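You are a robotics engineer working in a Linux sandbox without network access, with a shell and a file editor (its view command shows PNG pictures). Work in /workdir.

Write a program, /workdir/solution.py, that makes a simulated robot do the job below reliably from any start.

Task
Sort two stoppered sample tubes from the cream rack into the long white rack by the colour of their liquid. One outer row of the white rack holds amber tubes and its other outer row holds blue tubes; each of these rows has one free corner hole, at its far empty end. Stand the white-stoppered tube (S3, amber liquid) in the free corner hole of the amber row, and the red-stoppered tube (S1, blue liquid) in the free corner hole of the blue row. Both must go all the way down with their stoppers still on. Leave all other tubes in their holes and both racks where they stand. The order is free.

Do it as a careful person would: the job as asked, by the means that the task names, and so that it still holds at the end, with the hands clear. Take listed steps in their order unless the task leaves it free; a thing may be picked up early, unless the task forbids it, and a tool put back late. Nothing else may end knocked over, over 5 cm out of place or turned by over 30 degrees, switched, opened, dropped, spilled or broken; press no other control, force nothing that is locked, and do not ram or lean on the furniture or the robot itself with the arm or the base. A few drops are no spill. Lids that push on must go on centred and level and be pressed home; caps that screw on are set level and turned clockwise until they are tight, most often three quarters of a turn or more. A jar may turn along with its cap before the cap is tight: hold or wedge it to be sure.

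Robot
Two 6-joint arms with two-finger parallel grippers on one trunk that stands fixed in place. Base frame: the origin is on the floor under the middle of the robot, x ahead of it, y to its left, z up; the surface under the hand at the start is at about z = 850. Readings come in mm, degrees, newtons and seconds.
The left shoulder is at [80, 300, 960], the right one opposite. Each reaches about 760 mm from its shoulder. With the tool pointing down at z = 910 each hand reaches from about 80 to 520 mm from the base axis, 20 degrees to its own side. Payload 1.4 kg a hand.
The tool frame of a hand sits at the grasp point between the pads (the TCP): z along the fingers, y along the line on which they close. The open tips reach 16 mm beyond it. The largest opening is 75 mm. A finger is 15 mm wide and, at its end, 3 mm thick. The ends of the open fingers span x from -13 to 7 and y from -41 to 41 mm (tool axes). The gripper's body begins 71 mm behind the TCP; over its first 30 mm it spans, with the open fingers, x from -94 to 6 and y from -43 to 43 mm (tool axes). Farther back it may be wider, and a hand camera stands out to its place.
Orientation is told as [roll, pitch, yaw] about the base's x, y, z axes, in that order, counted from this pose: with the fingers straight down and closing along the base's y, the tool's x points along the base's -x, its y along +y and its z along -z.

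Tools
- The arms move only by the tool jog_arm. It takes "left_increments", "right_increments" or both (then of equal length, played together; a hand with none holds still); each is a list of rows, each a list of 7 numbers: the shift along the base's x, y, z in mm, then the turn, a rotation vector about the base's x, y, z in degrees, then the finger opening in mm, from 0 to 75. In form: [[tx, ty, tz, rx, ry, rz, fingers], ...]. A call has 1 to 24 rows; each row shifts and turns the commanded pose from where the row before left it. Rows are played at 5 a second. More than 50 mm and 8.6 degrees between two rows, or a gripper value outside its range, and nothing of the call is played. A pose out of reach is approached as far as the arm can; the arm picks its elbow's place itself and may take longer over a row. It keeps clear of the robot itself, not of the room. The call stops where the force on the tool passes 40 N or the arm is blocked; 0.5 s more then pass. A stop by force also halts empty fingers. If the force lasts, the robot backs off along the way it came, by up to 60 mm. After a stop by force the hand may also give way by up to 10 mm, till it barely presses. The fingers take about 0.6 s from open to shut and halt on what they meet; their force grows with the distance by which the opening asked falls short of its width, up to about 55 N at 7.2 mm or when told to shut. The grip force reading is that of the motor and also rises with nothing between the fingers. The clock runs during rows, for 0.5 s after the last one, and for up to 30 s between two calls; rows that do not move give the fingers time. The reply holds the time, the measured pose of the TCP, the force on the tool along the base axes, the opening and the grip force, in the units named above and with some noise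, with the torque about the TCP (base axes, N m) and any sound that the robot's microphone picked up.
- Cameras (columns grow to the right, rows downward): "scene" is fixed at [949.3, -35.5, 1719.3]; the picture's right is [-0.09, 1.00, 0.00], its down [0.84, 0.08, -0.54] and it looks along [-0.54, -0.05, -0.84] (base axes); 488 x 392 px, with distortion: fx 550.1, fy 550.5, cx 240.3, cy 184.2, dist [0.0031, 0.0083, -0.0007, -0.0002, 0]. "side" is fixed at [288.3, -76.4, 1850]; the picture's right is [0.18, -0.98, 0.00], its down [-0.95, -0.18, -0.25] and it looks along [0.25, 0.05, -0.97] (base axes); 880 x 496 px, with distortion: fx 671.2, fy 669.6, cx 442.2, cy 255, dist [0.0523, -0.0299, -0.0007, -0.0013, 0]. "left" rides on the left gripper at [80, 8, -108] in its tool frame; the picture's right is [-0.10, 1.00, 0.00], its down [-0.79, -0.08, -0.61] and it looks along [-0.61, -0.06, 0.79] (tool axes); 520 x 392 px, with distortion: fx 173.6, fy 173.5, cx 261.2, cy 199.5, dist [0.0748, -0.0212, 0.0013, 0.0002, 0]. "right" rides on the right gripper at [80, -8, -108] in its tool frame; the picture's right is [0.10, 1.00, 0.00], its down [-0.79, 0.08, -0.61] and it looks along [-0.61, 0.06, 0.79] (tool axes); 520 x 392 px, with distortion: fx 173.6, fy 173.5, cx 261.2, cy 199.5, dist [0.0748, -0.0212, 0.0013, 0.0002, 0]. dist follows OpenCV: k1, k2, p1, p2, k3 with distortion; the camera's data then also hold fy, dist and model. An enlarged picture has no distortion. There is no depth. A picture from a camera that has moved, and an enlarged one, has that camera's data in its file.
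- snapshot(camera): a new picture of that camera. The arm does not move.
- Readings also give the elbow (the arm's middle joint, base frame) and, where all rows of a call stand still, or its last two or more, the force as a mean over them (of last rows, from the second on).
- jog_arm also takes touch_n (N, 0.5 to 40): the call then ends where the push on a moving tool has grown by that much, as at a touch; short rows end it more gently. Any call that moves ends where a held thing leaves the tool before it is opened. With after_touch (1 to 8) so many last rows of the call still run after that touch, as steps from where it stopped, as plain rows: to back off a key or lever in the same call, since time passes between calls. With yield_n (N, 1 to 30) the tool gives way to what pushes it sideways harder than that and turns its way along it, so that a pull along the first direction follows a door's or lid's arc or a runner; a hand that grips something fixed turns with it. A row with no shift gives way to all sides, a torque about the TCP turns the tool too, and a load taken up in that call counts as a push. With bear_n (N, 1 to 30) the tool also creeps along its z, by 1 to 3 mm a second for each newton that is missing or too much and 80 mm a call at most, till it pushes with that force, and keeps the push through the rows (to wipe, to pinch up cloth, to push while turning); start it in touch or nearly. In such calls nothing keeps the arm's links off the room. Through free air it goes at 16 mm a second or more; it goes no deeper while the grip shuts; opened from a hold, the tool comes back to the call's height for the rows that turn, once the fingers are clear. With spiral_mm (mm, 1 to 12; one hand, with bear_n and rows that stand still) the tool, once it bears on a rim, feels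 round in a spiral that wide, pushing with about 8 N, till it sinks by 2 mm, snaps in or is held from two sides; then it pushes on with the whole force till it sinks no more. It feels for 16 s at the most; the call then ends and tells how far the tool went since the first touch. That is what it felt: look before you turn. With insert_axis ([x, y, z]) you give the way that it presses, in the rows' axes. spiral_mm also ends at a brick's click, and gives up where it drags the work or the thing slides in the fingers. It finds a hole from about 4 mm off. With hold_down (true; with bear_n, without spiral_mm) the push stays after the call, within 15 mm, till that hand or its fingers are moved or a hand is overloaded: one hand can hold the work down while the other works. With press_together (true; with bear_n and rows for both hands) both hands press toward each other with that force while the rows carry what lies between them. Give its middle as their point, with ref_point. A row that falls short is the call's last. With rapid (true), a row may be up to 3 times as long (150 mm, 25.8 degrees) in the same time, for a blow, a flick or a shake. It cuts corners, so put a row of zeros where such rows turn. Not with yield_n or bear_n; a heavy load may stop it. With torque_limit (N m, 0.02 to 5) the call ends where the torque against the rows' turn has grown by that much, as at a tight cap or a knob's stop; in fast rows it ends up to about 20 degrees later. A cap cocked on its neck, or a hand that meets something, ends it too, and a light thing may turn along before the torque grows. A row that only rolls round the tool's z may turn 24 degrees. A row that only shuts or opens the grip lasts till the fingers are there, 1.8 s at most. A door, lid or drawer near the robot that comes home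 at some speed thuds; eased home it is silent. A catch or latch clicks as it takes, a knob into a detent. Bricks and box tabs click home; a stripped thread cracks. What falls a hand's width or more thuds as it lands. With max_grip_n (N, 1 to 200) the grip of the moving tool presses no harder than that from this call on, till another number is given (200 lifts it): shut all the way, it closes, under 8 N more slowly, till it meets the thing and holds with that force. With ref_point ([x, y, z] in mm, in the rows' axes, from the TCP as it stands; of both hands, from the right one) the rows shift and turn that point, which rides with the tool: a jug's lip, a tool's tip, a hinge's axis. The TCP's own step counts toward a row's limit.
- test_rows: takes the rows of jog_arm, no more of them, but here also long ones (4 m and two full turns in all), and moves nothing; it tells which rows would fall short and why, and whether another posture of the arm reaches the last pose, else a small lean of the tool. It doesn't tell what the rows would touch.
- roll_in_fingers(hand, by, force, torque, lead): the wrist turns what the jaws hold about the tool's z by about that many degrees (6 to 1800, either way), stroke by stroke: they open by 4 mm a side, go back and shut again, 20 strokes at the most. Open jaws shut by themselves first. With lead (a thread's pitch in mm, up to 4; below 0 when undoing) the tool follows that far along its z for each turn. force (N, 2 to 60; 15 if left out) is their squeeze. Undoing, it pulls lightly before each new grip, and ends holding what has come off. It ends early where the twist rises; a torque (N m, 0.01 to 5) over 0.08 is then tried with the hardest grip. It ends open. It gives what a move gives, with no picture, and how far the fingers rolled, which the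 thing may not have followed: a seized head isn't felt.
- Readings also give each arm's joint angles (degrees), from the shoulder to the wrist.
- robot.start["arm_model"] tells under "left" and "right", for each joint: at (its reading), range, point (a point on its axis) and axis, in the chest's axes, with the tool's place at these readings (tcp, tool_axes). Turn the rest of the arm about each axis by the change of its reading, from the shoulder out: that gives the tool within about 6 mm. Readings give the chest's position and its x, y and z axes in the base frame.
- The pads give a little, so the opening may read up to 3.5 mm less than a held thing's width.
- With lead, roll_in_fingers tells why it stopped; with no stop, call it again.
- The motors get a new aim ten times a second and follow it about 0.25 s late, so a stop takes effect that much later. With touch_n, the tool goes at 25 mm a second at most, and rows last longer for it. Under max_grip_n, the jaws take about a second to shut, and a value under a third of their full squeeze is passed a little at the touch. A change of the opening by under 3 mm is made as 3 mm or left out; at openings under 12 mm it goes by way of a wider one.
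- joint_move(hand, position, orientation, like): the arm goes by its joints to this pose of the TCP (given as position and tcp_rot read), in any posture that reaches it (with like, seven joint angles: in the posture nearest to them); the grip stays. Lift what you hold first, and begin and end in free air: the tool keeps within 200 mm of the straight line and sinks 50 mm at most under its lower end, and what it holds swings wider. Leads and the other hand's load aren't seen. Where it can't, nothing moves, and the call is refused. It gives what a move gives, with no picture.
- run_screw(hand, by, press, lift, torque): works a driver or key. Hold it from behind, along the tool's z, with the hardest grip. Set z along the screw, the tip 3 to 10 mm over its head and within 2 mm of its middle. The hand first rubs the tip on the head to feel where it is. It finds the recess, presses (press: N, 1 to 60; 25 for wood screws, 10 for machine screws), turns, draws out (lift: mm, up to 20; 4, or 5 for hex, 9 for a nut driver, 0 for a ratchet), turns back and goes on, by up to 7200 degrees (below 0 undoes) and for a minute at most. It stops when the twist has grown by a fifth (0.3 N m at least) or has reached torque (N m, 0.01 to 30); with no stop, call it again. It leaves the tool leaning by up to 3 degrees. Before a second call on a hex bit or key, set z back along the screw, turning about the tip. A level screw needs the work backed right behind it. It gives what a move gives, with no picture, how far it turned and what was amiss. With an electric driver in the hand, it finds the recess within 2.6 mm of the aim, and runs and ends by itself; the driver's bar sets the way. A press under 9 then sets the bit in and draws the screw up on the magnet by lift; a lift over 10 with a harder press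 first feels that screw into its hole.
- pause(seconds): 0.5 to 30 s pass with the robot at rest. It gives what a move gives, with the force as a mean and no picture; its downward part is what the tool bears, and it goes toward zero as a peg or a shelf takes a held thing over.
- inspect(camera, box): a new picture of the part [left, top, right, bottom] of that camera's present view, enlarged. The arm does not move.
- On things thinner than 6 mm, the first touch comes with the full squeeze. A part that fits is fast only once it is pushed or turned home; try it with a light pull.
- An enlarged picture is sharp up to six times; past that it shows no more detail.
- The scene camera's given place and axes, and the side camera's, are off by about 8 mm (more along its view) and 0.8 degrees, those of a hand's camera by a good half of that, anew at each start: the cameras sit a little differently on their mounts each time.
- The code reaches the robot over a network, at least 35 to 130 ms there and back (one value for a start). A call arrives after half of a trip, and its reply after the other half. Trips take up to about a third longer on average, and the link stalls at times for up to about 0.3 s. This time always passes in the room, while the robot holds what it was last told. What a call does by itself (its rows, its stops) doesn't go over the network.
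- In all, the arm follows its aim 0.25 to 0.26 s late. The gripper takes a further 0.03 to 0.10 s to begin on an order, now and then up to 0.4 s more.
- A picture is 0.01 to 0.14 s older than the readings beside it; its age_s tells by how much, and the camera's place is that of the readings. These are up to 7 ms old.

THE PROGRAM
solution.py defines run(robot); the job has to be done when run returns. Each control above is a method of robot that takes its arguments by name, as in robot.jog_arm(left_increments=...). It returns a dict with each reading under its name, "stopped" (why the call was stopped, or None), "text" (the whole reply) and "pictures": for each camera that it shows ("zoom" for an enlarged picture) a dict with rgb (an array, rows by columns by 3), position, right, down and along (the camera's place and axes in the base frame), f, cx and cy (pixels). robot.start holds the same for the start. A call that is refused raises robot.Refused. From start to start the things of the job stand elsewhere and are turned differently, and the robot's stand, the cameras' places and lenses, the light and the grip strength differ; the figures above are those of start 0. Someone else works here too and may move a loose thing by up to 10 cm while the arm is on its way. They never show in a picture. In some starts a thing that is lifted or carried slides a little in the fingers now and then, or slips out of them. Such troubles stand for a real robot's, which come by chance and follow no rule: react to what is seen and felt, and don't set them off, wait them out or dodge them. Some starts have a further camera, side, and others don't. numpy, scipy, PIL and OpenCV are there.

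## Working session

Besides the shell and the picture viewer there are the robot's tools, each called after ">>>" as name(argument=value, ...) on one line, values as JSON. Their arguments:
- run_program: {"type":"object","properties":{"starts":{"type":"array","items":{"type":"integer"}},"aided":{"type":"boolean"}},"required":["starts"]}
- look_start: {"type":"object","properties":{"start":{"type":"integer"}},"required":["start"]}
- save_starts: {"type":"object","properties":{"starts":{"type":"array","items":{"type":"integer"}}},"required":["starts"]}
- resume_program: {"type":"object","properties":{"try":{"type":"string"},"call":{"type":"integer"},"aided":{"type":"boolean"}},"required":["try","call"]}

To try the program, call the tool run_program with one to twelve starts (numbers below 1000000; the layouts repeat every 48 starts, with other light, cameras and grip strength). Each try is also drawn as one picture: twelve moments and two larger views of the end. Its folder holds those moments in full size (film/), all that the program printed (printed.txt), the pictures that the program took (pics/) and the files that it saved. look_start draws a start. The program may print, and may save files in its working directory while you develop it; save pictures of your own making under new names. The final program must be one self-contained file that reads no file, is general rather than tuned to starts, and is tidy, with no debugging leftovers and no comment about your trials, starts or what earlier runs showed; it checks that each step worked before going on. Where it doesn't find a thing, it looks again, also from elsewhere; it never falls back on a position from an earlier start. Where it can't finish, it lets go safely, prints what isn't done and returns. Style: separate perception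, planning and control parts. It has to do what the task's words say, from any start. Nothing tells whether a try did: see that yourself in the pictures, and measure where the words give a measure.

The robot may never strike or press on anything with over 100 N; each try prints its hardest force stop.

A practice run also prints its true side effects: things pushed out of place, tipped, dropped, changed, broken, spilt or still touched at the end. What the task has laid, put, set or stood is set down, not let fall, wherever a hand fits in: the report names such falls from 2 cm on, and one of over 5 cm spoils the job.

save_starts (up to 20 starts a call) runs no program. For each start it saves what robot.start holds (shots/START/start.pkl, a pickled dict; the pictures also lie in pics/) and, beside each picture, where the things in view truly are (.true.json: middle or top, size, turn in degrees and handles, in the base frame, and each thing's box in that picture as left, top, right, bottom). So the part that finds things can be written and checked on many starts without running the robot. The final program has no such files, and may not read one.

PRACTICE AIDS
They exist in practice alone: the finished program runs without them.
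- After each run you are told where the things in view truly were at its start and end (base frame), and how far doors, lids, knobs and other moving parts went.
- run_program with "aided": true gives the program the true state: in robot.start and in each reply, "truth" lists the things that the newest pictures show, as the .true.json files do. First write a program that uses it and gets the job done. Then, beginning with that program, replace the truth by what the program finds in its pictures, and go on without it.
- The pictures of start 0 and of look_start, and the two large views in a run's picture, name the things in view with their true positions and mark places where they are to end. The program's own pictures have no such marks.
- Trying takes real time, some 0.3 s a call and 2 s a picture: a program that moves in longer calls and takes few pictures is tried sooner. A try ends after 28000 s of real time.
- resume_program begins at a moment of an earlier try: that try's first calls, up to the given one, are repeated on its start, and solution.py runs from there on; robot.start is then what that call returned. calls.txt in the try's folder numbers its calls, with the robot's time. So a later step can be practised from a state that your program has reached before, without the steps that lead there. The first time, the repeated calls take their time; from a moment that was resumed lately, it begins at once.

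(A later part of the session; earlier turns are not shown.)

```bash
cd /workdir && cat src/e_planner.py dbg.py; ls runs/064_start16011 runs/064_start3731
```

```text
Slot = namedtuple("Slot", "rack hole")
Stance = namedtuple("Stance", "cost pitch aside")       # of a hand at an upright tube, in degrees
Plan = namedtuple("Plan", "cost hand stance pivots")
PITCHES = range(64, 102, 2)
SWING_COST = 14.0       # of pivoting a tube in the fingers, against the other costs of a stance


def slot_point(places, slot, height):
    """The point on a hole's axis at this height over the table."""
    return apply(places[slot.rack], (*slot.hole, height))


def slot_ends(slot):
    """The ends, in its rack's frame, of the stretch of a hole's axis where a tube may stand."""
    return np.array([(*slot.hole, slot.rack.seat), (*slot.hole, slot.rack.guide + TUBE_LENGTH + STOPPER_HEIGHT)])


def grip_height(pitch):
    """How far over a tube's bottom the fingers take it, so that they hold the glass and not the stopper."""
    sin, cos = np.sin(np.radians(pitch)), np.cos(np.radians(pitch))
    return TUBE_LENGTH - max(24.0 / sin, 16.5 / (sin - cos))


def grip_pose(chain, bottom, pitch, aside):
    """The tool's pose at an upright tube; aside (degrees) turns it out of the arm's plane."""
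    rotation = tool_rotation(pitch, chain.bearing(bottom) + aside)
    return frame(rotation, bottom + grip_height(pitch) * UP - rotation @ GRIP_POINT)


def pitch_of(held):
    """The pitch (degrees) at which a hand holds a tube upright; held is the tube's pose on the tool."""
    return np.degrees(np.arctan2(-held[0, 2], -held[2, 2]))


def swung(held, pitch):
    """A held tube's pose after it has pivoted between the pads, to stand upright at this pitch."""
    return nudge(np.radians([0, 0, 0, 0, pitch - pitch_of(held), 0]), apply(held, PAD_LEVEL * UP)) @ held


def carry_pose(chain, bottom, held, aside):
    """The tool's pose that holds a tube upright with its bottom there."""
    rotation = tool_rotation(pitch_of(held), chain.bearing(bottom) + aside)
    rotation = turn_onto(rotation @ held[:3, 2], UP) @ rotation
    return frame(rotation, bottom - rotation @ held[:3, 3])


def dipped(pose, dip, back=0.0):
    """A pose drawn back and tipped down by dip (degrees), so that the hand's camera sees more of what lies below."""
    behind = unit(pose[:3, 2] * (-1, -1, 0))
    return nudge(np.r_[back * behind, np.radians(max(dip, 0)) * np.cross(behind, UP)], pose[:3, 3]) @ pose


def look_pose(chain, point, distance, dip, aside=0.0):
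    """A pose from which the hand's camera looks down at a point; dip and aside are in degrees."""
    yaw = chain.bearing(point) + aside
    sight = tool_rotation(90 - dip, yaw)[:, 2]
    rotation = tool_rotation(78 - dip, yaw)
    return chain.within_reach(frame(rotation, point - distance * sight - rotation @ (80, 0, -108)))


def plan_post(chain, point, asides, heading):
    """A pose for a look at a point, from a little above it and clear of another hand that points at it along heading.

    It takes the first of the asides (degrees, toward the other arm) that will do, and gets as near as the arm reaches.
    """
    side = np.sign(chain.base[1])
    for aside in asides:
        for distance in range(350, 620, 15):
            pose = look_pose(chain, point, distance, np.degrees(np.arcsin(135 / distance)), aside * side)
            gap = side * np.cross(unit(heading * (1, 1, 0)), pose[:3, 3] - point)[2]
            if chain.spare_reach(pose) > 21 and (gap > 135 or distance > 420):
                break
        if gap > 135 and chain.can_take(pose):
            break
    return pose


def clearance(pose, shape, places, own, table=True):
    """The room (mm) that is left round the gripper beyond its margins; own is the slot that it works at."""
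    def gap(sideways, upward):
        return np.where((sideways > 0) & (upward > 0), np.hypot(sideways, upward), np.maximum(sideways, upward))

    gaps = []
    for rack, place in places.items():
        points = apply(inverse(place) @ pose, shape[:, :3])
        if table:
            gaps.append(points[:, 2] - 4.0)
        for middle, half, top in rack.blocks:
            gaps.append(gap((np.abs(points[:, :2] - middle) - half).max(1), points[:, 2] - top) - 6.5)
        for hole, top in rack.tubes.items():
            if (rack, hole) != own:
                gaps.append(gap(np.hypot(*(points[:, :2] - hole).T) - STOPPER_RADIUS, points[:, 2] - top) - 6.0)
    return (np.min(gaps, 0) - shape[:, 3]).min()


def release_height(hand, slot, pose, held, margin):
    """How near to its seat a tube can be lowered, with the tool turned as in this pose, before the gripper would
    touch something. From the other rack, whose place is less sure, it keeps this margin in addition.
    """
    shape = gripper_points(RELEASE_OPENING, hand.camera_y)
    seated = frame(pose[:3, :3], slot_point(hand.places, slot, slot.rack.seat) - pose[:3, :3] @ held[:3, 3])
    height = 0.0
    while height < 60:
        room = min(clearance(frame(None, height * UP) @ seated, shape, {rack: place}, slot)
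                   - margin * (rack is not slot.rack) for rack, place in hand.places.items())
        if room > -0.2:
            break
        height += max(-room, 1.0)
    return height


def strain(hand, pose):
    """The cost of working this near the end of an arm's reach."""
    spare = hand.chain.spare_reach(hand.unlevelled(pose))
    return np.maximum(np.subtract((40, 22, 10), spare), 0) ** 2 @ (0.012, 0.1, 0.4) if spare > -25 else np.inf


def best_stance(hand, pitch, cost_and_pose):
    """The cheapest stance at this pitch that the joints' ranges allow."""
    options = [(*cost_and_pose(aside), aside) for aside in range(-24, 25, 8)]
    for cost, pose, aside in sorted(options, key=lambda option: option[0]):
        if cost < np.inf and hand.chain.can_take(pose):
            return Stance(cost, pitch, aside)
    return Stance(np.inf, pitch, 0)


def pick_stance(hand, slot, pitch):
    def cost_and_pose(aside):
        pose = grip_pose(hand.chain, slot_point(hand.places, slot, slot.rack.seat), pitch, aside)
        room = clearance(pose, shape, hand.places, slot)
        cost = strain(hand, frame(None, 55 * UP) @ pose) + 0.3 * max(5 - room, 0) ** 2 + 0.01 * aside ** 2
        return cost if room > -5 else np.inf, pose

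    shape = gripper_points(PICK_OPENING, hand.camera_y)
    return best_stance(hand, pitch, cost_and_pose)


def place_stance(hand, slot, held):
    def cost_and_pose(aside):
        pose = carry_pose(hand.chain, slot_point(hand.places, slot, slot.rack.top + 6), held, aside)
        cost = strain(hand, pose) + 0.015 * aside ** 2 + 0.04 * (pitch_of(held) - 60) ** 2
        height = release_height(hand, slot, pose, held, 3.0) if cost < np.inf else np.inf
        return cost + 1.7 * max(height - 12, 0) if height < MOST_DROP else np.inf, pose

    return best_stance(hand, pitch_of(held), cost_and_pose)


def plan_placing(hand, slot):
    """The best stance to stand the held tube in a slot; its pitch may call for pivoting the tube first."""
    stances = [place_stance(hand, slot, hand.held)]
    if stances[0].cost > SWING_COST:
        for pitch in PITCHES:
            if pitch > stances[0].pitch + 3:
                stance = place_stance(hand, slot, swung(hand.held, pitch))
                stances.append(stance._replace(cost=stance.cost + SWING_COST))
    return min(stances)


def plan_transfer(hand, source, target):
    """The best stance for this hand to pick a tube with, if it is to go to another slot."""
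    bottom = slot_point(hand.places, source, source.rack.seat)
    picks = [pick_stance(hand, source, pitch) for pitch in PITCHES]
    places = [place_stance(hand, target, inverse(grip_pose(hand.chain, bottom, pitch, 0)) @ frame(None, bottom))
              for pitch in PITCHES]
    return min((Plan(pick.cost + place.cost + SWING_COST * (later > 0), hand, pick, later > 0)
                for index, pick in enumerate(picks) for later, place in enumerate(places[index:])),
               key=lambda plan: plan.cost)


def plan_table_spot(hand, near):
    """A pose that holds the tube aslant, its bottom over a free spot of the table between the robot and a rack."""
    def option(spot):
        rotation = tool_rotation(max(pitch_of(hand.held) - 50, 30), hand.chain.bearing(spot))
        pose = frame(rotation, spot - rotation @ hand.held[:3, 3])
        path = [frame(None, (TRAVEL_Z - pose[2, 3]) * UP) @ pose, pose, pose @ frame(None, 50 * UP)]
        room = min(clearance(each, shape, hand.places, None, table=False) for each in path[1:])
        return all(map(hand.chain.can_take, path)), min(room, hand.chain.spare_reach(path[-1]), 40.0), pose

    shape = gripper_points(PICK_OPENING, hand.camera_y)
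    x, y, z = hand.places[near][:3, 3]
    start_x = hand.chain.tool[0, 3]     # the hand starts over the table
    spots = itertools.product(np.linspace(x - 160, start_x + 30, 5), y + np.array([0, -60, 60, -120, 120]), [z + 25])
    return max(map(option, np.array(list(spots))), key=lambda entry: entry[:2])[-1]


# ---- development logging
import pickle,time,traceback,functools
np.set_printoptions(precision=1,suppress=True,linewidth=200)
LOG=open('log.txt','w'); T0=time.time(); DATA=[]; CALLS=[0]; LAST={}
import re
def log(*a): print(f'[{CALLS[0]}]',re.sub(r' +',' ',' '.join(map(str,a))).replace('[ ','[').replace(' ]',']'),file=LOG,flush=True)
def wrap(owner,name,after):
    old=getattr(owner,name) if isinstance(owner,type) else globals()[name]
    @functools.wraps(old)
    def new(*a,**k):
        r=old(*a,**k); after(r,*a,**k); return r
    setattr(owner,name,new) if isinstance(owner,type) else globals().__setitem__(name,new)
def announce(name):
    old=globals()[name]
    def new(*a,**k):
        log('>>',name); CUR['slot']=next((x for x in a if isinstance(x,Slot)),CUR['slot']); r=old(*a,**k); log('<<',name,r); return r
    globals()[name]=new
CUR={'slot':None}; BAD=[]
for n in ('pick','lift_out','align','place','swing','lay_down'): announce(n)
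for n in ('hover','descend','draw_out','let_go'): wrap(Pilot,n,lambda r,*a,n=n,**k:log('<<',n,r))
wrap(None,'fit_rack',lambda r,*a,**k:LAST.setdefault('s',[]).append(round(float(r[1]),2)))
wrap(None,'follow_rack',lambda r,*a,**k:LAST.setdefault('f',[]).append(int(100*r[1])))
def state(h):
    s=CUR['slot']; o=''
    if s:
        if h.held is None:
            T=h.tool(); e=apply(T,GRIP_POINT)-slot_point(h.places,s,s.rack.seat); o=f'grip pt {turn(-np.radians(h.chain.bearing(T[:3,3]))*UP)@e} pitch {np.degrees(np.arccos(-T[2,2])):.1f}'
        else:
            T=inverse(h.places[s.rack])@h.tool()@h.held; o=f'tip {T[:3,3]-np.r_[s.hole,s.rack.top]} lean {np.degrees(T[:2,2])}'
    return o+f' lead {difference(h.command,h.pose)[:3]} w {h.width} spare {h.chain.spare_reach(h.command):.0f}'
wrap(Hand,'locate',lambda r,h,rack,wide=False,least=0,within=0:(LAST.pop('s',None) if LAST.get('post') else log(h.side[0],rack.name,LAST.pop('s',None),state(h),(f'place {h.places[rack][:3,3]} tilt {np.degrees(turn_vector(h.tilt))}' if wide else ''))))
_fa=Pilot.step
def _step(p,rise,aim=(0,0),gain=1.0,pace=CREEP_PACE):
    h,slot=p.hand,p.slot; p0=h.pose[2,3]; LAST.pop('f',None); _fa(p,rise,aim,gain,pace)
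    _,o,l=p.misalignment(); T=h.tube_in(slot.rack)
    log('M' if slot.rack.name=='white' else 'C',f'{rise:.1f}','g' if gain else '-',f'dz {h.pose[2,3]-p0:.1f} z {T[2,3]-slot.rack.top:.1f}','off',o,'g',apply(T,72*UP)[:2]-slot.hole,'tip',T[:2,3]-slot.hole,'aim',np.array(aim),'in',inverse(h.held)[:3,3],f'sp {h.chain.spare_reach(h.pose):.0f} sq {h.squeeze}'+(f' low {p.lowest()-slot.rack.seat:.0f}' if p.watcher else ''),LAST.get('tf'),np.array(LAST.pop('f',[])))
Pilot.step=_step
wrap(TubeFit,'best',lambda r,f:LAST.update(tf=np.array(r[1])*100//1))
wrap(TubeFit,'best',lambda r,f:log('  tube',100*np.array(r[1])//1,round(r[2],2),'moved tip',apply(inverse(f.pivot)@r[0],0*UP)-apply(inverse(f.pivot)@f.start,0*UP),'top',apply(inverse(f.pivot)@r[0],100*UP)-apply(inverse(f.pivot)@f.start,100*UP)))
wrap(Hand,'calibrate',lambda r,h:log('mount',h.side,h.calibrated,h.mount[:3,3]))
wrap(Arm,'grip',lambda r,h:log('GRIP',h.width,h.squeeze))
wrap(None,'find_rack',lambda r,robot,cams,models:log('search',cams,models[0].name,None if r is None else r[:3,3]))
wrap(None,'best_model',lambda r,*a:log('models',LAST.pop('s',None)))
wrap(None,'read_rack',lambda r,*a:log('contents',np.array(r[0]).tolist(),{k:np.array(v).tolist() for k,v in r[1].items()}))
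wrap(None,'find_standing',lambda r,s,rack,hole,*a:log('standing',None if r is None else (r[:3,3]-np.r_[hole,rack.seat],np.degrees(r[:2,2]))))
_he=hole_evidence; EV=[]
def hole_evidence(*a):
    r=_he(*a); EV.append(r)
    if len(EV)==12: log('glass',[round(float(e[0]),2) for e in EV]); EV.clear()
    return r
wrap(None,'plan_transfer',lambda r,h,*a:log('plan',h.side,f'{r.cost:.0f}',r.stance[1:],r.pivots))
wrap(None,'plan_placing',lambda r,h,s:log('placing',h.side,f'{r.cost:.0f} p{r.pitch:.0f} a{r.aside} now {pitch_of(h.held):.0f} spare',round(h.chain.spare_reach(h.unlevelled(carry_pose(h.chain,slot_point(h.places,s,109),swung(h.held,r.pitch),r.aside)))),'rel',round(release_height(h,s,carry_pose(h.chain,slot_point(h.places,s,109),swung(h.held,r.pitch),r.aside),swung(h.held,r.pitch),3))))
wrap(Hand,'measure_tube',lambda r,h,afresh=False:log('held',f'{pitch_of(h.held):.1f}',inverse(h.held)[:3,3],'z',round(h.pose[2,3]),h.width,h.squeeze))
wrap(Trouble,'__init__',lambda r,s,*a:log('TROUBLE',*a,LAST.pop('s',None)))
_tr=Hand.triangulate
def _tri(h,w,doubt=1.2):
    a=h.tube_in(w.slot.rack); LAST['post']=1
    try: r=_tr(h,w,doubt)
    finally: LAST['post']=0
    b=h.tube_in(w.slot.rack); log('  tri',r,'pad moved',apply(b,80*UP)-apply(a,80*UP),'lean',np.degrees(b[:2,2]-a[:2,2]),f'pitch {pitch_of(h.held):.1f}',(state(h) if doubt>2 else '')); return r
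Hand.triangulate=_tri
class Proxy:
    def __init__(s,robot): s._r=robot; s.start=robot.start; s.Refused=robot.Refused
    def __getattr__(s,n):
        def call(**k):
            if len(BAD)>3 or CALLS[0]>1100: raise SystemError('blow-up?')
            CALLS[0]+=1; t=time.time(); r=getattr(s._r,n)(**k)
            LAST.update({h:r.get(h+'_wrist_force') for h in ('left','right')}); LAST['truth']=r.get('truth')
            if n=='jog_arm' and time.time()-t>20+4*len(k.get('left_increments') or k.get('right_increments'))*.2: log('SLOW',time.time()-t); BAD.append(1)
            if r.get('stopped'): log('STOPPED',r['stopped'])
            for line in r['text'].splitlines():
                if any(w in line for w in ('sound','thud','click','heard','short')): log('TEXT',line[:200])
            return r
        return call
_run=run
def run(robot):
    try: _run(Proxy(robot))
    except Exception: log(traceback.format_exc()[-700:]); print(traceback.format_exc()[-120:])
    log('real',round(time.time()-T0))
runs/064_start16011:
calls.txt
film
film.png
log.txt
pics
printed.txt
solution.py

runs/064_start3731:
calls.txt
film
film.png
log.txt
pics
printed.txt
solution.py
```

```bash
cd /workdir && cat runs/064_start16011/printed.txt | cut -c1-300 | tail -20; grep -v "^\[[0-9]*\]  *t[ur][bi]" runs/064_start16011/log.txt | cut -c1-175 | tail -60
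```

```text
: raise SystemError('blow-up?')
                                    ^^^^^^^^^^^^^^^^^^^^^^^^^^^^^
SystemError: blow-up?

[141] held 85.7 [-10.4 0.7 84.4] z 1102 11.4 6.7
[143] l white [0.93] tip [-16.5 -0.7 48.] lean [0.7 -0.1] lead [3.1 1.5 -5.9] w 11.4 spare 10 
[145] l white [0.94] tip [-6.6 3.4 37.2] lean [-0.7 -0.1] lead [2.2 2.2 -10.2] w 11.4 spare 11 
[147] l white [0.89] tip [-4.2 1.3 24.5] lean [0. 0.2] lead [1.9 -0.4 -6.] w 11.4 spare 9 
[147] << align None
[147] placing left 51 p86 a16 now 86 spare 12 rel 8
[154] M -3.5 g dz -5.4 z 17.3 off [-0.8 0.3] g [-1.4 0.5] tip [-0.7 0.2] aim [0 0] in [-11. 0.9 86.4] sp 9 sq 6.3 low 7 [88. 87.] [85 91]
[158] M -3.5 g dz -1.7 z 14.1 off [-0. 0.8] g [-0.1 0.9] tip [-0. 0.8] aim [0 0] in [-11. 0.9 87.8] sp 7 sq 6.8 low 5 [80. 85.] [86 90]
[165] M -3.5 g dz -6.7 z 5.6 off [-0.5 0.5] g [-0.1 0.3] tip [-0.5 0.5] aim [0 0] in [-11. 0.9 87.7] sp 8 sq 6.5 low 5 [86. 85.] [24 90 95]
[169] M -2.7 g dz -3.0 z 3.4 off [0.4 1.] g [0.5 0.7] tip [0.4 1.] aim [0 0] in [-11.2 1.1 87.8] sp 9 sq 6.5 low 5 [82. 88.] [71 95]
[169] << hover None
[173] M -3.5 g dz -4.9 z -1.9 off [-0.5 -0.4] g [-0.2 -0.7] tip [-0.6 -0.5] aim [0. 0.] in [-11. 1. 87.8] sp 11 sq 6.0 low 5 [84. 88.] [95 93]
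[177] M -2.2 g dz -2.3 z -3.8 off [-0.1 0.5] g [0. 0.3] tip [-0.3 0.4] aim [0. 0.] in [-10.9 0.9 87.7] sp 12 sq 6.7 low 5 [89. 91.] [97 93]
[181] M -2.2 g dz -1.9 z -6.0 off [0. -0.4] g [0. -0.5] tip [-0.3 -0.6] aim [0. 0.] in [-10.8 0.8 87.8] sp 12 sq 6.9 low 5 [91. 88.] [98 93]
[185] M -2.2 g dz -0.9 z -6.7 off [-0.2 -0.4] g [-0.1 -0.6] tip [-0.6 -0.6] aim [0. 0.] in [-10.8 0.8 87.8] sp 12 sq 6.1 low 5 [92. 91.] [95 92]
[189] M -2.2 - dz -3.8 z -10.6 off [-0.3 -0.3] g [-0.2 -0.5] tip [-0.6 -0.5] aim [0. 0.] in [-10.8 0.8 87.9] sp 13 sq 6.8 low 5 [94. 93.] [101 93]
[189] << descend True
[193] M -3.5 g dz -5.2 z -15.3 off [-0.8 -0.3] g [-0.4 -0.3] tip [-1.2 -0.6] aim [0. 0.] in [-10.7 0.8 87.9] sp 14 sq 6.4 low 5 [93. 83.] [94 93]
[197] M -3.5 g dz -2.7 z -18.2 off [0.2 0.2] g [0.1 0.] tip [0.2 0.2] aim [0. 0.] in [-10.8 0.9 87.9] sp 16 sq 6.9 low 5 [79. 87.] [94 93]
[201] M -3.5 g dz -1.9 z -19.7 off [0.4 -0.5] g [0.3 -0.4] tip [0.3 -0.8] aim [0. 0.] in [-10.7 0.8 87.9] sp 16 sq 6.3 low 5 [80. 88.] [95 93]
[205] M -3.5 g dz -0.8 z -21.1 off [0.2 0.] g [0.1 -0.1] tip [0.1 -0.2] aim [0. 0.] in [-10.7 0.8 87.9] sp 17 sq 7.4 low 5 [81. 80.] [94 93]
[209] M -3.5 g dz -6.0 z -27.2 off [0.5 -0.3] g [0.3 -0.1] tip [0.3 -0.6] aim [0. 0.] in [-11. 0.9 87.7] sp 18 sq 6.6 low 5 [56. 82.] [45 93]
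[213] M -3.5 g dz -2.7 z -29.6 off [0.5 0.1] g [0. 0.1] tip [0.1 -0.2] aim [0. 0.] in [-10.7 0.8 87.8] sp 19 sq 6.4 low 5 [79. 88.] [80 93]
[217] M -3.5 g dz -4.1 z -33.5 off [-0.3 0.2] g [-0.1 0.2] tip [-0.8 -0.2] aim [0. 0.] in [-10.9 0.8 87.7] sp 19 sq 6.9 low 5 [74. 82.] [61 93]
[221] M -2.7 g dz -2.5 z -35.8 off [-0.5 0.2] g [-0.2 0.2] tip [-1. -0.1] aim [0. 0.] in [-11. 0.8 87.7] sp 20 sq 6.9 low 5 [80. 83.] [70 92]
[225] M -2.2 g dz -2.7 z -37.8 off [0.9 1.] g [0.9 0.6] tip [0.8 0.7] aim [0. 0.] in [-11.6 0.9 87.4] sp 20 sq 6.6 low 5 [60. 88.] [64 93]
[232] M 0.0 g dz -1.0 z -40.4 off [-0.4 -0.2] g [-0.5 -0.4] tip [-1.3 -1.2] aim [0. 0.] in [-11.7 0.9 87.4] sp 22 sq 6.5 low 5 [83. 81.] [36 94 92]
[239] M -2.2 g dz -0.9 z -39.9 off [-0.2 -0.2] g [-0.7 -0.3] tip [-1.1 -1.2] aim [0. 0.] in [-11.6 0.8 87.5] sp 22 sq 7.1 low 5 [82. 79.] [39 92 93]
[243] M -2.2 - dz -2.2 z -42.0 off [-0.7 -0.] g [-0.8 -0.] tip [-1.3 -0.5] aim [0. 0.] in [-11.5 0.8 87.5] sp 22 sq 6.6 low 5 [78. 90.] [79 93]
[243] << descend True
[247] M -3.5 g dz -3.6 z -45.6 off [0. 0.7] g [-0.1 0.7] tip [-0.4 0.4] aim [0. 0.] in [-11.5 1. 87.5] sp 23 sq 6.9 low 5 [83. 87.] [83 93]
[251] M -3.5 g dz -1.8 z -47.3 off [0.2 -0.5] g [0.1 -0.4] tip [-0. -0.9] aim [0. 0.] in [-11.5 0.9 87.5] sp 22 sq 6.3 low 5 [85. 75.] [83 93]
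[255] M -3.5 g dz -7.5 z -54.1 off [-0.4 0.3] g [-0.2 0.3] tip [-0.7 -0.3] aim [0. 0.] in [-11.7 0.8 87.3] sp 23 sq 6.4 low 6 [58. 76.] [74 93]
[259] M -3.5 g dz -0.2 z -54.6 off [0. -0.5] g [-0. -0.4] tip [0.1 -0.9] aim [0. 0.] in [-11.4 1. 87.8] sp 24 sq 6.6 low 5 [64. 77.] [75 92]
[263] M -3.5 - dz -3.4 z -57.8 off [0. -0.6] g [-0.2 -0.3] tip [0.2 -0.9] aim [0. 0.] in [-11.2 1.1 87.9] sp 25 sq 6.8 low 5 [68. 81.] [76 91]
[264] SLOW 26.521294593811035
[267] M -2.7 g dz -4.5 z -62.0 off [0.3 0.3] g [0.4 0.3] tip [0.5 0.] aim [0. 0.] in [-11. 1. 87.9] sp 25 sq 6.4 low 5 [66. 86.] [75 81]
[267] << descend True
[268] SLOW 29.02832317352295
[268] << let_go None
[269] SLOW 49.635167837142944
[271] r white [0.83] grip pt [-239.9 -220. 244.4] pitch 65.2 lead [1.6 -1.5 -6.1] w 75.0 spare 31 
[271] << place None
[272] SLOW 50.27171087265015
[272] True)
 ~~~~~~~~~~~^^^^^^^^^^^^^^^^^^^^^^
 File "solution.py", line 1776, in new
 r=old(*a,**k); after(r,*a,**k); return r
 File "solution.py", line 1138, in locate
 pose = fit_rack(self.snapshot(), rack, expected, swing)[0] if swing else expected
 ~~~~~~~~~~~~~^^
 File "solution.py", line 1108, in snapshot
 return self.take_in(View(self.robot.snapshot(camera=self.side)["pictures"][self.side]))
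 ~~~~~~~~~~~~~~~~~~~^^^^^^^^^^^^^^^^^^
 File "solution.py", line 1831, in call
 if len(BAD)>3 or CALLS[0]>1100: raise SystemError('blow-up?')
 ^^^^^^^^^^^^^^^^^^^^^^^^^^^^^
SystemError: blow-up?

[272] real 806
```

```bash
cd /workdir && grep -v "^\[[0-9]*\]  *t[ur][bi]" runs/064_start3731/log.txt | cut -c1-175 | grep -v "\] [CM] " | head -110
```

```text
[3] mount left True [84.3 11.3 -108.7]
[6] mount right True [85.1 -9.3 -106.1]
[10] models [0.84]
[10] search ['side', 'scene'] cream [580.3 95.8 850.]
[12] models [0.74, 0.73, 0.69, 0.69]
[12] search ['side', 'scene'] white [743.9 -144. 850.]
[16] models [0.59, 0.43, 0.28, 0.37]
[17] models [0.73, 0.49, 0.24, 0.44]
[23] l cream [0.7, 0.76] lead [-0.7 -0.7 5.1] w 75.0 spare 72 place [577. 90.3 858.4] tilt [4.2 2.2 0.]
[26] l cream [0.79, 0.8] lead [-0.6 1.1 5.2] w 75.0 spare 83 place [577.5 93.4 858.5] tilt [3.3 0.9 0.]
[26] glass [0.52, 0.12, 0.16, 0.46, 0.35, 0.47, 0.46, -0.0, 0.63, 0.38, 0.61, 0.42]
[26] glass [0.31, 0.02, 0.07, 0.33, 0.14, 0.43, -0.11, -0.09, 0.51, 0.08, 0.58, 0.16]
[26] contents [[-13.0, -65.0], [-13.0, 13.0], [-13.0, 65.0], [13.0, -13.0], [13.0, 39.0]] {0: [-13.0, 65.0], 1: [-13.0, 13.0]}
[26] plan left 65 (68, 0) True
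[26] plan right 14 (76, -16) False
[32] r cream [0.83, 0.82] lead [-0.2 3.9 -4.3] w 75.0 spare 20 place [583.5 82.3 845.7] tilt [1. -0.5 0.]
[32] plan right 13 (74, -16) False
[32] >> pick
[34] r cream [0.85] grip pt [-9.3 -8.8 155.6] pitch 66.3 lead [0.2 2. -5.1] w 44.0 spare 20 
[36] r cream [0.85] grip pt [-0.2 -0.1 129.9] pitch 74.6 lead [-0.9 0.6 -7.] w 44.0 spare 48 
[38] r cream [0.85] grip pt [-0.6 1.5 105.5] pitch 73.8 lead [0.5 -1.8 -8.7] w 29.0 spare 53 
[40] r cream [0.84] grip pt [0.4 0.5 92.1] pitch 74.1 lead [1. -2. -9.4] w 29.0 spare 56 
[42] r cream [0.81] grip pt [0.4 -1.3 80.9] pitch 73.8 lead [0.1 -1.8 -9.3] w 29.0 spare 58 
[44] r cream [0.79] grip pt [0.2 -1.5 74.4] pitch 73.6 lead [-2.4 0.4 -9.6] w 29.0 spare 60 
[46] r cream [0.8] grip pt [-0.4 -1.5 73.2] pitch 73.4 lead [-1.9 1.3 8.1] w 29.0 spare 59 
[48] r cream [0.8] grip pt [-0.4 -1.4 73.4] pitch 73.4 lead [-1.4 1.6 7.4] w 29.0 spare 59 
[49] GRIP 11.2 17.4
[51] r cream [0.79] grip pt [-0.2 -0.6 73.9] pitch 73.5 lead [-0.7 1.3 8.3] w 28.1 spare 59 
[52] GRIP 11.3 10.0
[54] r cream [0.8] grip pt [-0.3 -0.2 74.2] pitch 73.5 lead [-1.3 1.9 8.] w 26.5 spare 59 
[55] GRIP 11.5 5.3
[57] r cream [0.79] grip pt [-0.2 0.3 74.6] pitch 73.5 lead [-1.3 1.6 7.8] w 28.6 spare 59 
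[58] GRIP 11.1 10.6
[60] r cream [0.81] grip pt [-0. 0.9 76.] pitch 73.6 lead [-0.9 1.6 7.9] w 27.2 spare 58 
[61] GRIP 10.8 19.7
[63] r cream [0.8] grip pt [0.1 1. 76.2] pitch 73.6 lead [-0.7 1.2 7.7] w 28.8 spare 58 
[64] GRIP 11.2 7.8
[65] << pick None
[65] >> lift_out
[79] << draw_out None
[82] held 76.0 [-12.9 -6. 86.3] z 1007 11.2 7.9
[82] << draw_out None
[82] << lift_out None
[82] >> place
[85] r white [0.43, 0.61] tip [-267. -111.4 80.8] lean [34.6 13.] lead [3.1 0.4 -3.7] w 11.2 spare 18 place [738.4 -150. 843.1] tilt [2.5 -0.6 0.]
[88] held 75.6 [-13.7 -6.6 86.] z 1102 11.2 7.5
[91] l white [0.51, 0.77] grip pt [-191.9 153.1 216.5] pitch 60.0 lead [1.2 -2. -5.2] w 75.0 spare 34 place [744.8 -144.4 855.8] tilt [2.6 -0.3 0.]
[91] placing right 10 p76 a0 now 76 spare 32 rel 10
[91] >> align
[95] TROUBLE the right camera doesn't see the white rack where it should be [0.4, 0.41, 0.35, 0.39, 0.39]
[101] models [0.91]
[101] search ['side', 'scene'] cream [580.3 96.7 850.]
[103] models [0.74, 0.73, 0.69, 0.69]
[103] search ['side', 'scene'] white [744. -144. 850.]
[105] >> place
[108] r white [0.4, 0.6] tip [-283.1 -95.4 93.1] lean [34.9 14.2] lead [2.6 2. -3.2] w 11.2 spare 20 place [743.1 -155.1 836.9] tilt [0.9 0.1 0.]
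[111] held 68.1 [-13.7 -6.4 93.3] z 1108 11.2 8.6
[114] l white [0.52, 0.82] grip pt [-190.7 157.6 215.1] pitch 58.8 lead [1.2 -2.3 -5.4] w 75.0 spare 30 place [744.6 -141.3 857.4] tilt [2.5 -0.3 0.]
[114] placing right 21 p68 a0 now 68 spare 12 rel 4
[114] >> align
[118] r white [0.51, 0.51, 0.44, 0.49, 0.53] tip [-116.2 -44. 59.5] lean [10.6 4.] lead [2.9 -0.7 -4.9] w 11.2 spare 19 
[120] held 68.2 [-13.7 -6.5 93.2] z 1099 11.2 8.2
[124] TROUBLE the right camera doesn't see the white rack where it should be [0.5, 0.5, 0.32, 0.5, 0.51]
[133] TROUBLE the right camera doesn't see the white rack where it should be [0.45, 0.46, 0.37, 0.43, 0.46]
[142] TROUBLE the right camera doesn't see the white rack where it should be [0.45, 0.45, 0.37, 0.46, 0.46]
[147] << align None
[147] placing right 26 p74 a0 now 68 spare 23 rel 4
[149] l white [0.17, 0.76] grip pt [-199.9 152.9 227.8] pitch 63.3 lead [2.1 1.4 -5.] w 75.0 spare 44 
[149] >> swing
[154] held 68.1 [-13.8 -6.5 93.2] z 954 11.2 7.7
[157] held 68.1 [-13.6 -6.4 93.3] z 948 11.2 7.5
[160] held 68.1 [-13.6 -6.5 93.3] z 946 11.2 7.9
[163] held 68.0 [-13.6 -6.5 93.3] z 943 11.2 8.0
[166] held 68.0 [-13.6 -6.4 93.3] z 939 11.2 7.8
[169] held 68.1 [-13.6 -6.5 93.3] z 935 11.2 7.9
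[172] held 68.1 [-13.6 -6.5 93.3] z 931 11.2 8.4
[175] held 68.5 [-13.5 -6.4 93.2] z 929 11.2 7.6
[178] held 70.7 [-13.7 -6.5 92.6] z 927 11.2 8.4
[181] held 73.5 [-13.7 -6.6 91.9] z 925 11.2 7.7
[184] held 73.3 [-14.2 -6.8 91.8] z 942 11.2 8.0
[184] << swing None
[187] r white [0.38, 0.64] tip [-260.5 -101.6 69.1] lean [32.9 9.] lead [1.5 3.4 -4.7] w 11.2 spare 18 place [742.2 -150.6 845.4] tilt [1.1 -1.4 0.]
[187] >> align
[191] TROUBLE the right camera doesn't see the white rack where it should be [0.41, 0.39, 0.34, 0.39, 0.39]
[197] models [0.9]
[197] search ['side', 'scene'] cream [580.3 96.7 850.]
[199] models [0.74, 0.73, 0.69, 0.69]
[199] search ['side', 'scene'] white [744. -143.9 850.]
[201] >> place
[204] r white [0.39, 0.6] tip [-284.1 -97.2 86.8] lean [33.7 12.8] lead [2.6 1.6 -3.6] w 11.2 spare 19 place [743.9 -155.4 837.7] tilt [0.8 -0.1 0.]
[207] held 69.9 [-13.8 -6.4 94.7] z 1109 11.2 8.4
[210] l white [0.5, 0.82] grip pt [-190.1 155.8 212.7] pitch 58.3 lead [0.8 -2.5 -5.1] w 75.0 spare 29 place [744.6 -141.4 857.9] tilt [2.5 -0.2 0.]
[210] placing right 13 p70 a0 now 70 spare 17 rel 2
[210] >> align
[214] r white [0.49, 0.49, 0.38, 0.48, 0.5] tip [-115.5 -45.4 62.] lean [11.5 3.6] lead [3. -0.3 -4.8] w 11.2 spare 20 
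[216] held 68.3 [-13.1 -6.2 96.3] z 1099 11.2 7.6
[220] TROUBLE the right camera doesn't see the white rack where it should be [0.52, 0.51, 0.32, 0.51, 0.51]
[229] TROUBLE the right camera doesn't see the white rack where it should be [0.45, 0.45, 0.41, 0.43, 0.46]
[238] TROUBLE the right camera doesn't see the white rack where it should be [0.46, 0.46, 0.39, 0.43, 0.46]
[243] << align None
[243] placing right 26 p76 a0 now 67 spare 29 rel 1
[245] l white [0.14, 0.76] grip pt [-197.2 152.4 231.1] pitch 63.1 lead [2.5 1.9 -5.3] w 75.0 spare 38 
[245] >> swing
[249] held 67.0 [-13.6 -6.4 96.4] z 956 11.2 7.6
[252] held 67.0 [-13.7 -6.6 96.4] z 953 11.2 8.3
[255] held 66.9 [-13.7 -6.6 96.4] z 949 11.2 8.2
[258] held 67.0 [-13.7 -6.6 96.4] z 945 11.2 7.5
[261] held 67.0 [-13.8 -6.6 96.4] z 942 11.2 8.1
[264] held 67.1 [-13.7 -6.5 96.3] z 939 11.2 8.0
[267] held 67.3 [-13.5 -6.5 96.3] z 936 11.2 8.0
```

```bash
cd /workdir && ls runs/064_start3731/pics | grep -v json | sed -n 40,75p | tr '\n' ' '; cat m.sh; cat mont.py | head -30; sed -n 83,96p runs/064_start3731/calls.txt | cut -c1-150
```

```text
099_zoom.png 100_zoom.png 101_zoom.png 104_right.png 105_zoom.png 106_zoom.png 107_zoom.png 108_zoom.png 111_left.png 112_zoom.png 114_zoom.png 115_right.png 116_zoom.png 123_side.png 124_zoom.png 125_side.png 126_zoom.png 131_right.png 132_zoom.png 133_zoom.png 134_zoom.png 135_zoom.png 137_left.png 138_zoom.png 141_zoom.png 142_right.png 143_zoom.png 144_zoom.png 145_zoom.png 147_zoom.png 148_right.png 149_zoom.png 150_zoom.png 153_zoom.png 154_zoom.png 155_zoom.png #!/bin/bash
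for r in "$@"; do echo == $r; grep -E "\] M |SLOW|TROUB|<< hover|<< desc|Error|standing|TEXT|GRIP" runs/$r/log.txt | sed -e 's/\] M /] /' -e 's/\. / /g' -e 's/\.\]/]/g' -e 's/-0 /0 /g' -e 's/-0\]/0]/g' -e 's/ aim \[0 0\]//' -e 's/^\[\([0-9]*\)\]/\1/' | cut -c1-140; done
import pickle,cv2,numpy as np,sys
cam=sys.argv[1]; ss=[int(x) for x in sys.argv[3:]]
ims=[]
for s in ss:
    d=pickle.load(open(f'shots/{s}/start.pkl','rb'))
    im=d['pictures'][cam]['rgb'].copy(); cv2.putText(im,str(s),(5,20),0,0.7,(255,0,0),2); ims.append(im)
n=3 if cam!='side' else 2
H=max(i.shape[0] for i in ims);W=max(i.shape[1] for i in ims)
ims=[np.pad(i,((0,H-i.shape[0]),(0,W-i.shape[1]),(0,0))) for i in ims]
while len(ims)%n: ims.append(ims[0]*0)
cv2.imwrite(sys.argv[2],np.vstack([np.hstack(ims[i:i+n]) for i in range(0,len(ims),n)])[:,:,::-1])
83 135.5 s jog_arm
84 135.6 s snapshot
85 137.4 s inspect
86 137.6 s inspect
87 137.7 s inspect
88 137.8 s inspect
89 143.4 s jog_arm
90 143.5 s snapshot
91 146.2 s inspect
92 148.7 s jog_arm
93 148.8 s inspect
94 149.2 s snapshot
95 149.6 s inspect
96 155.3 s jog_arm
```

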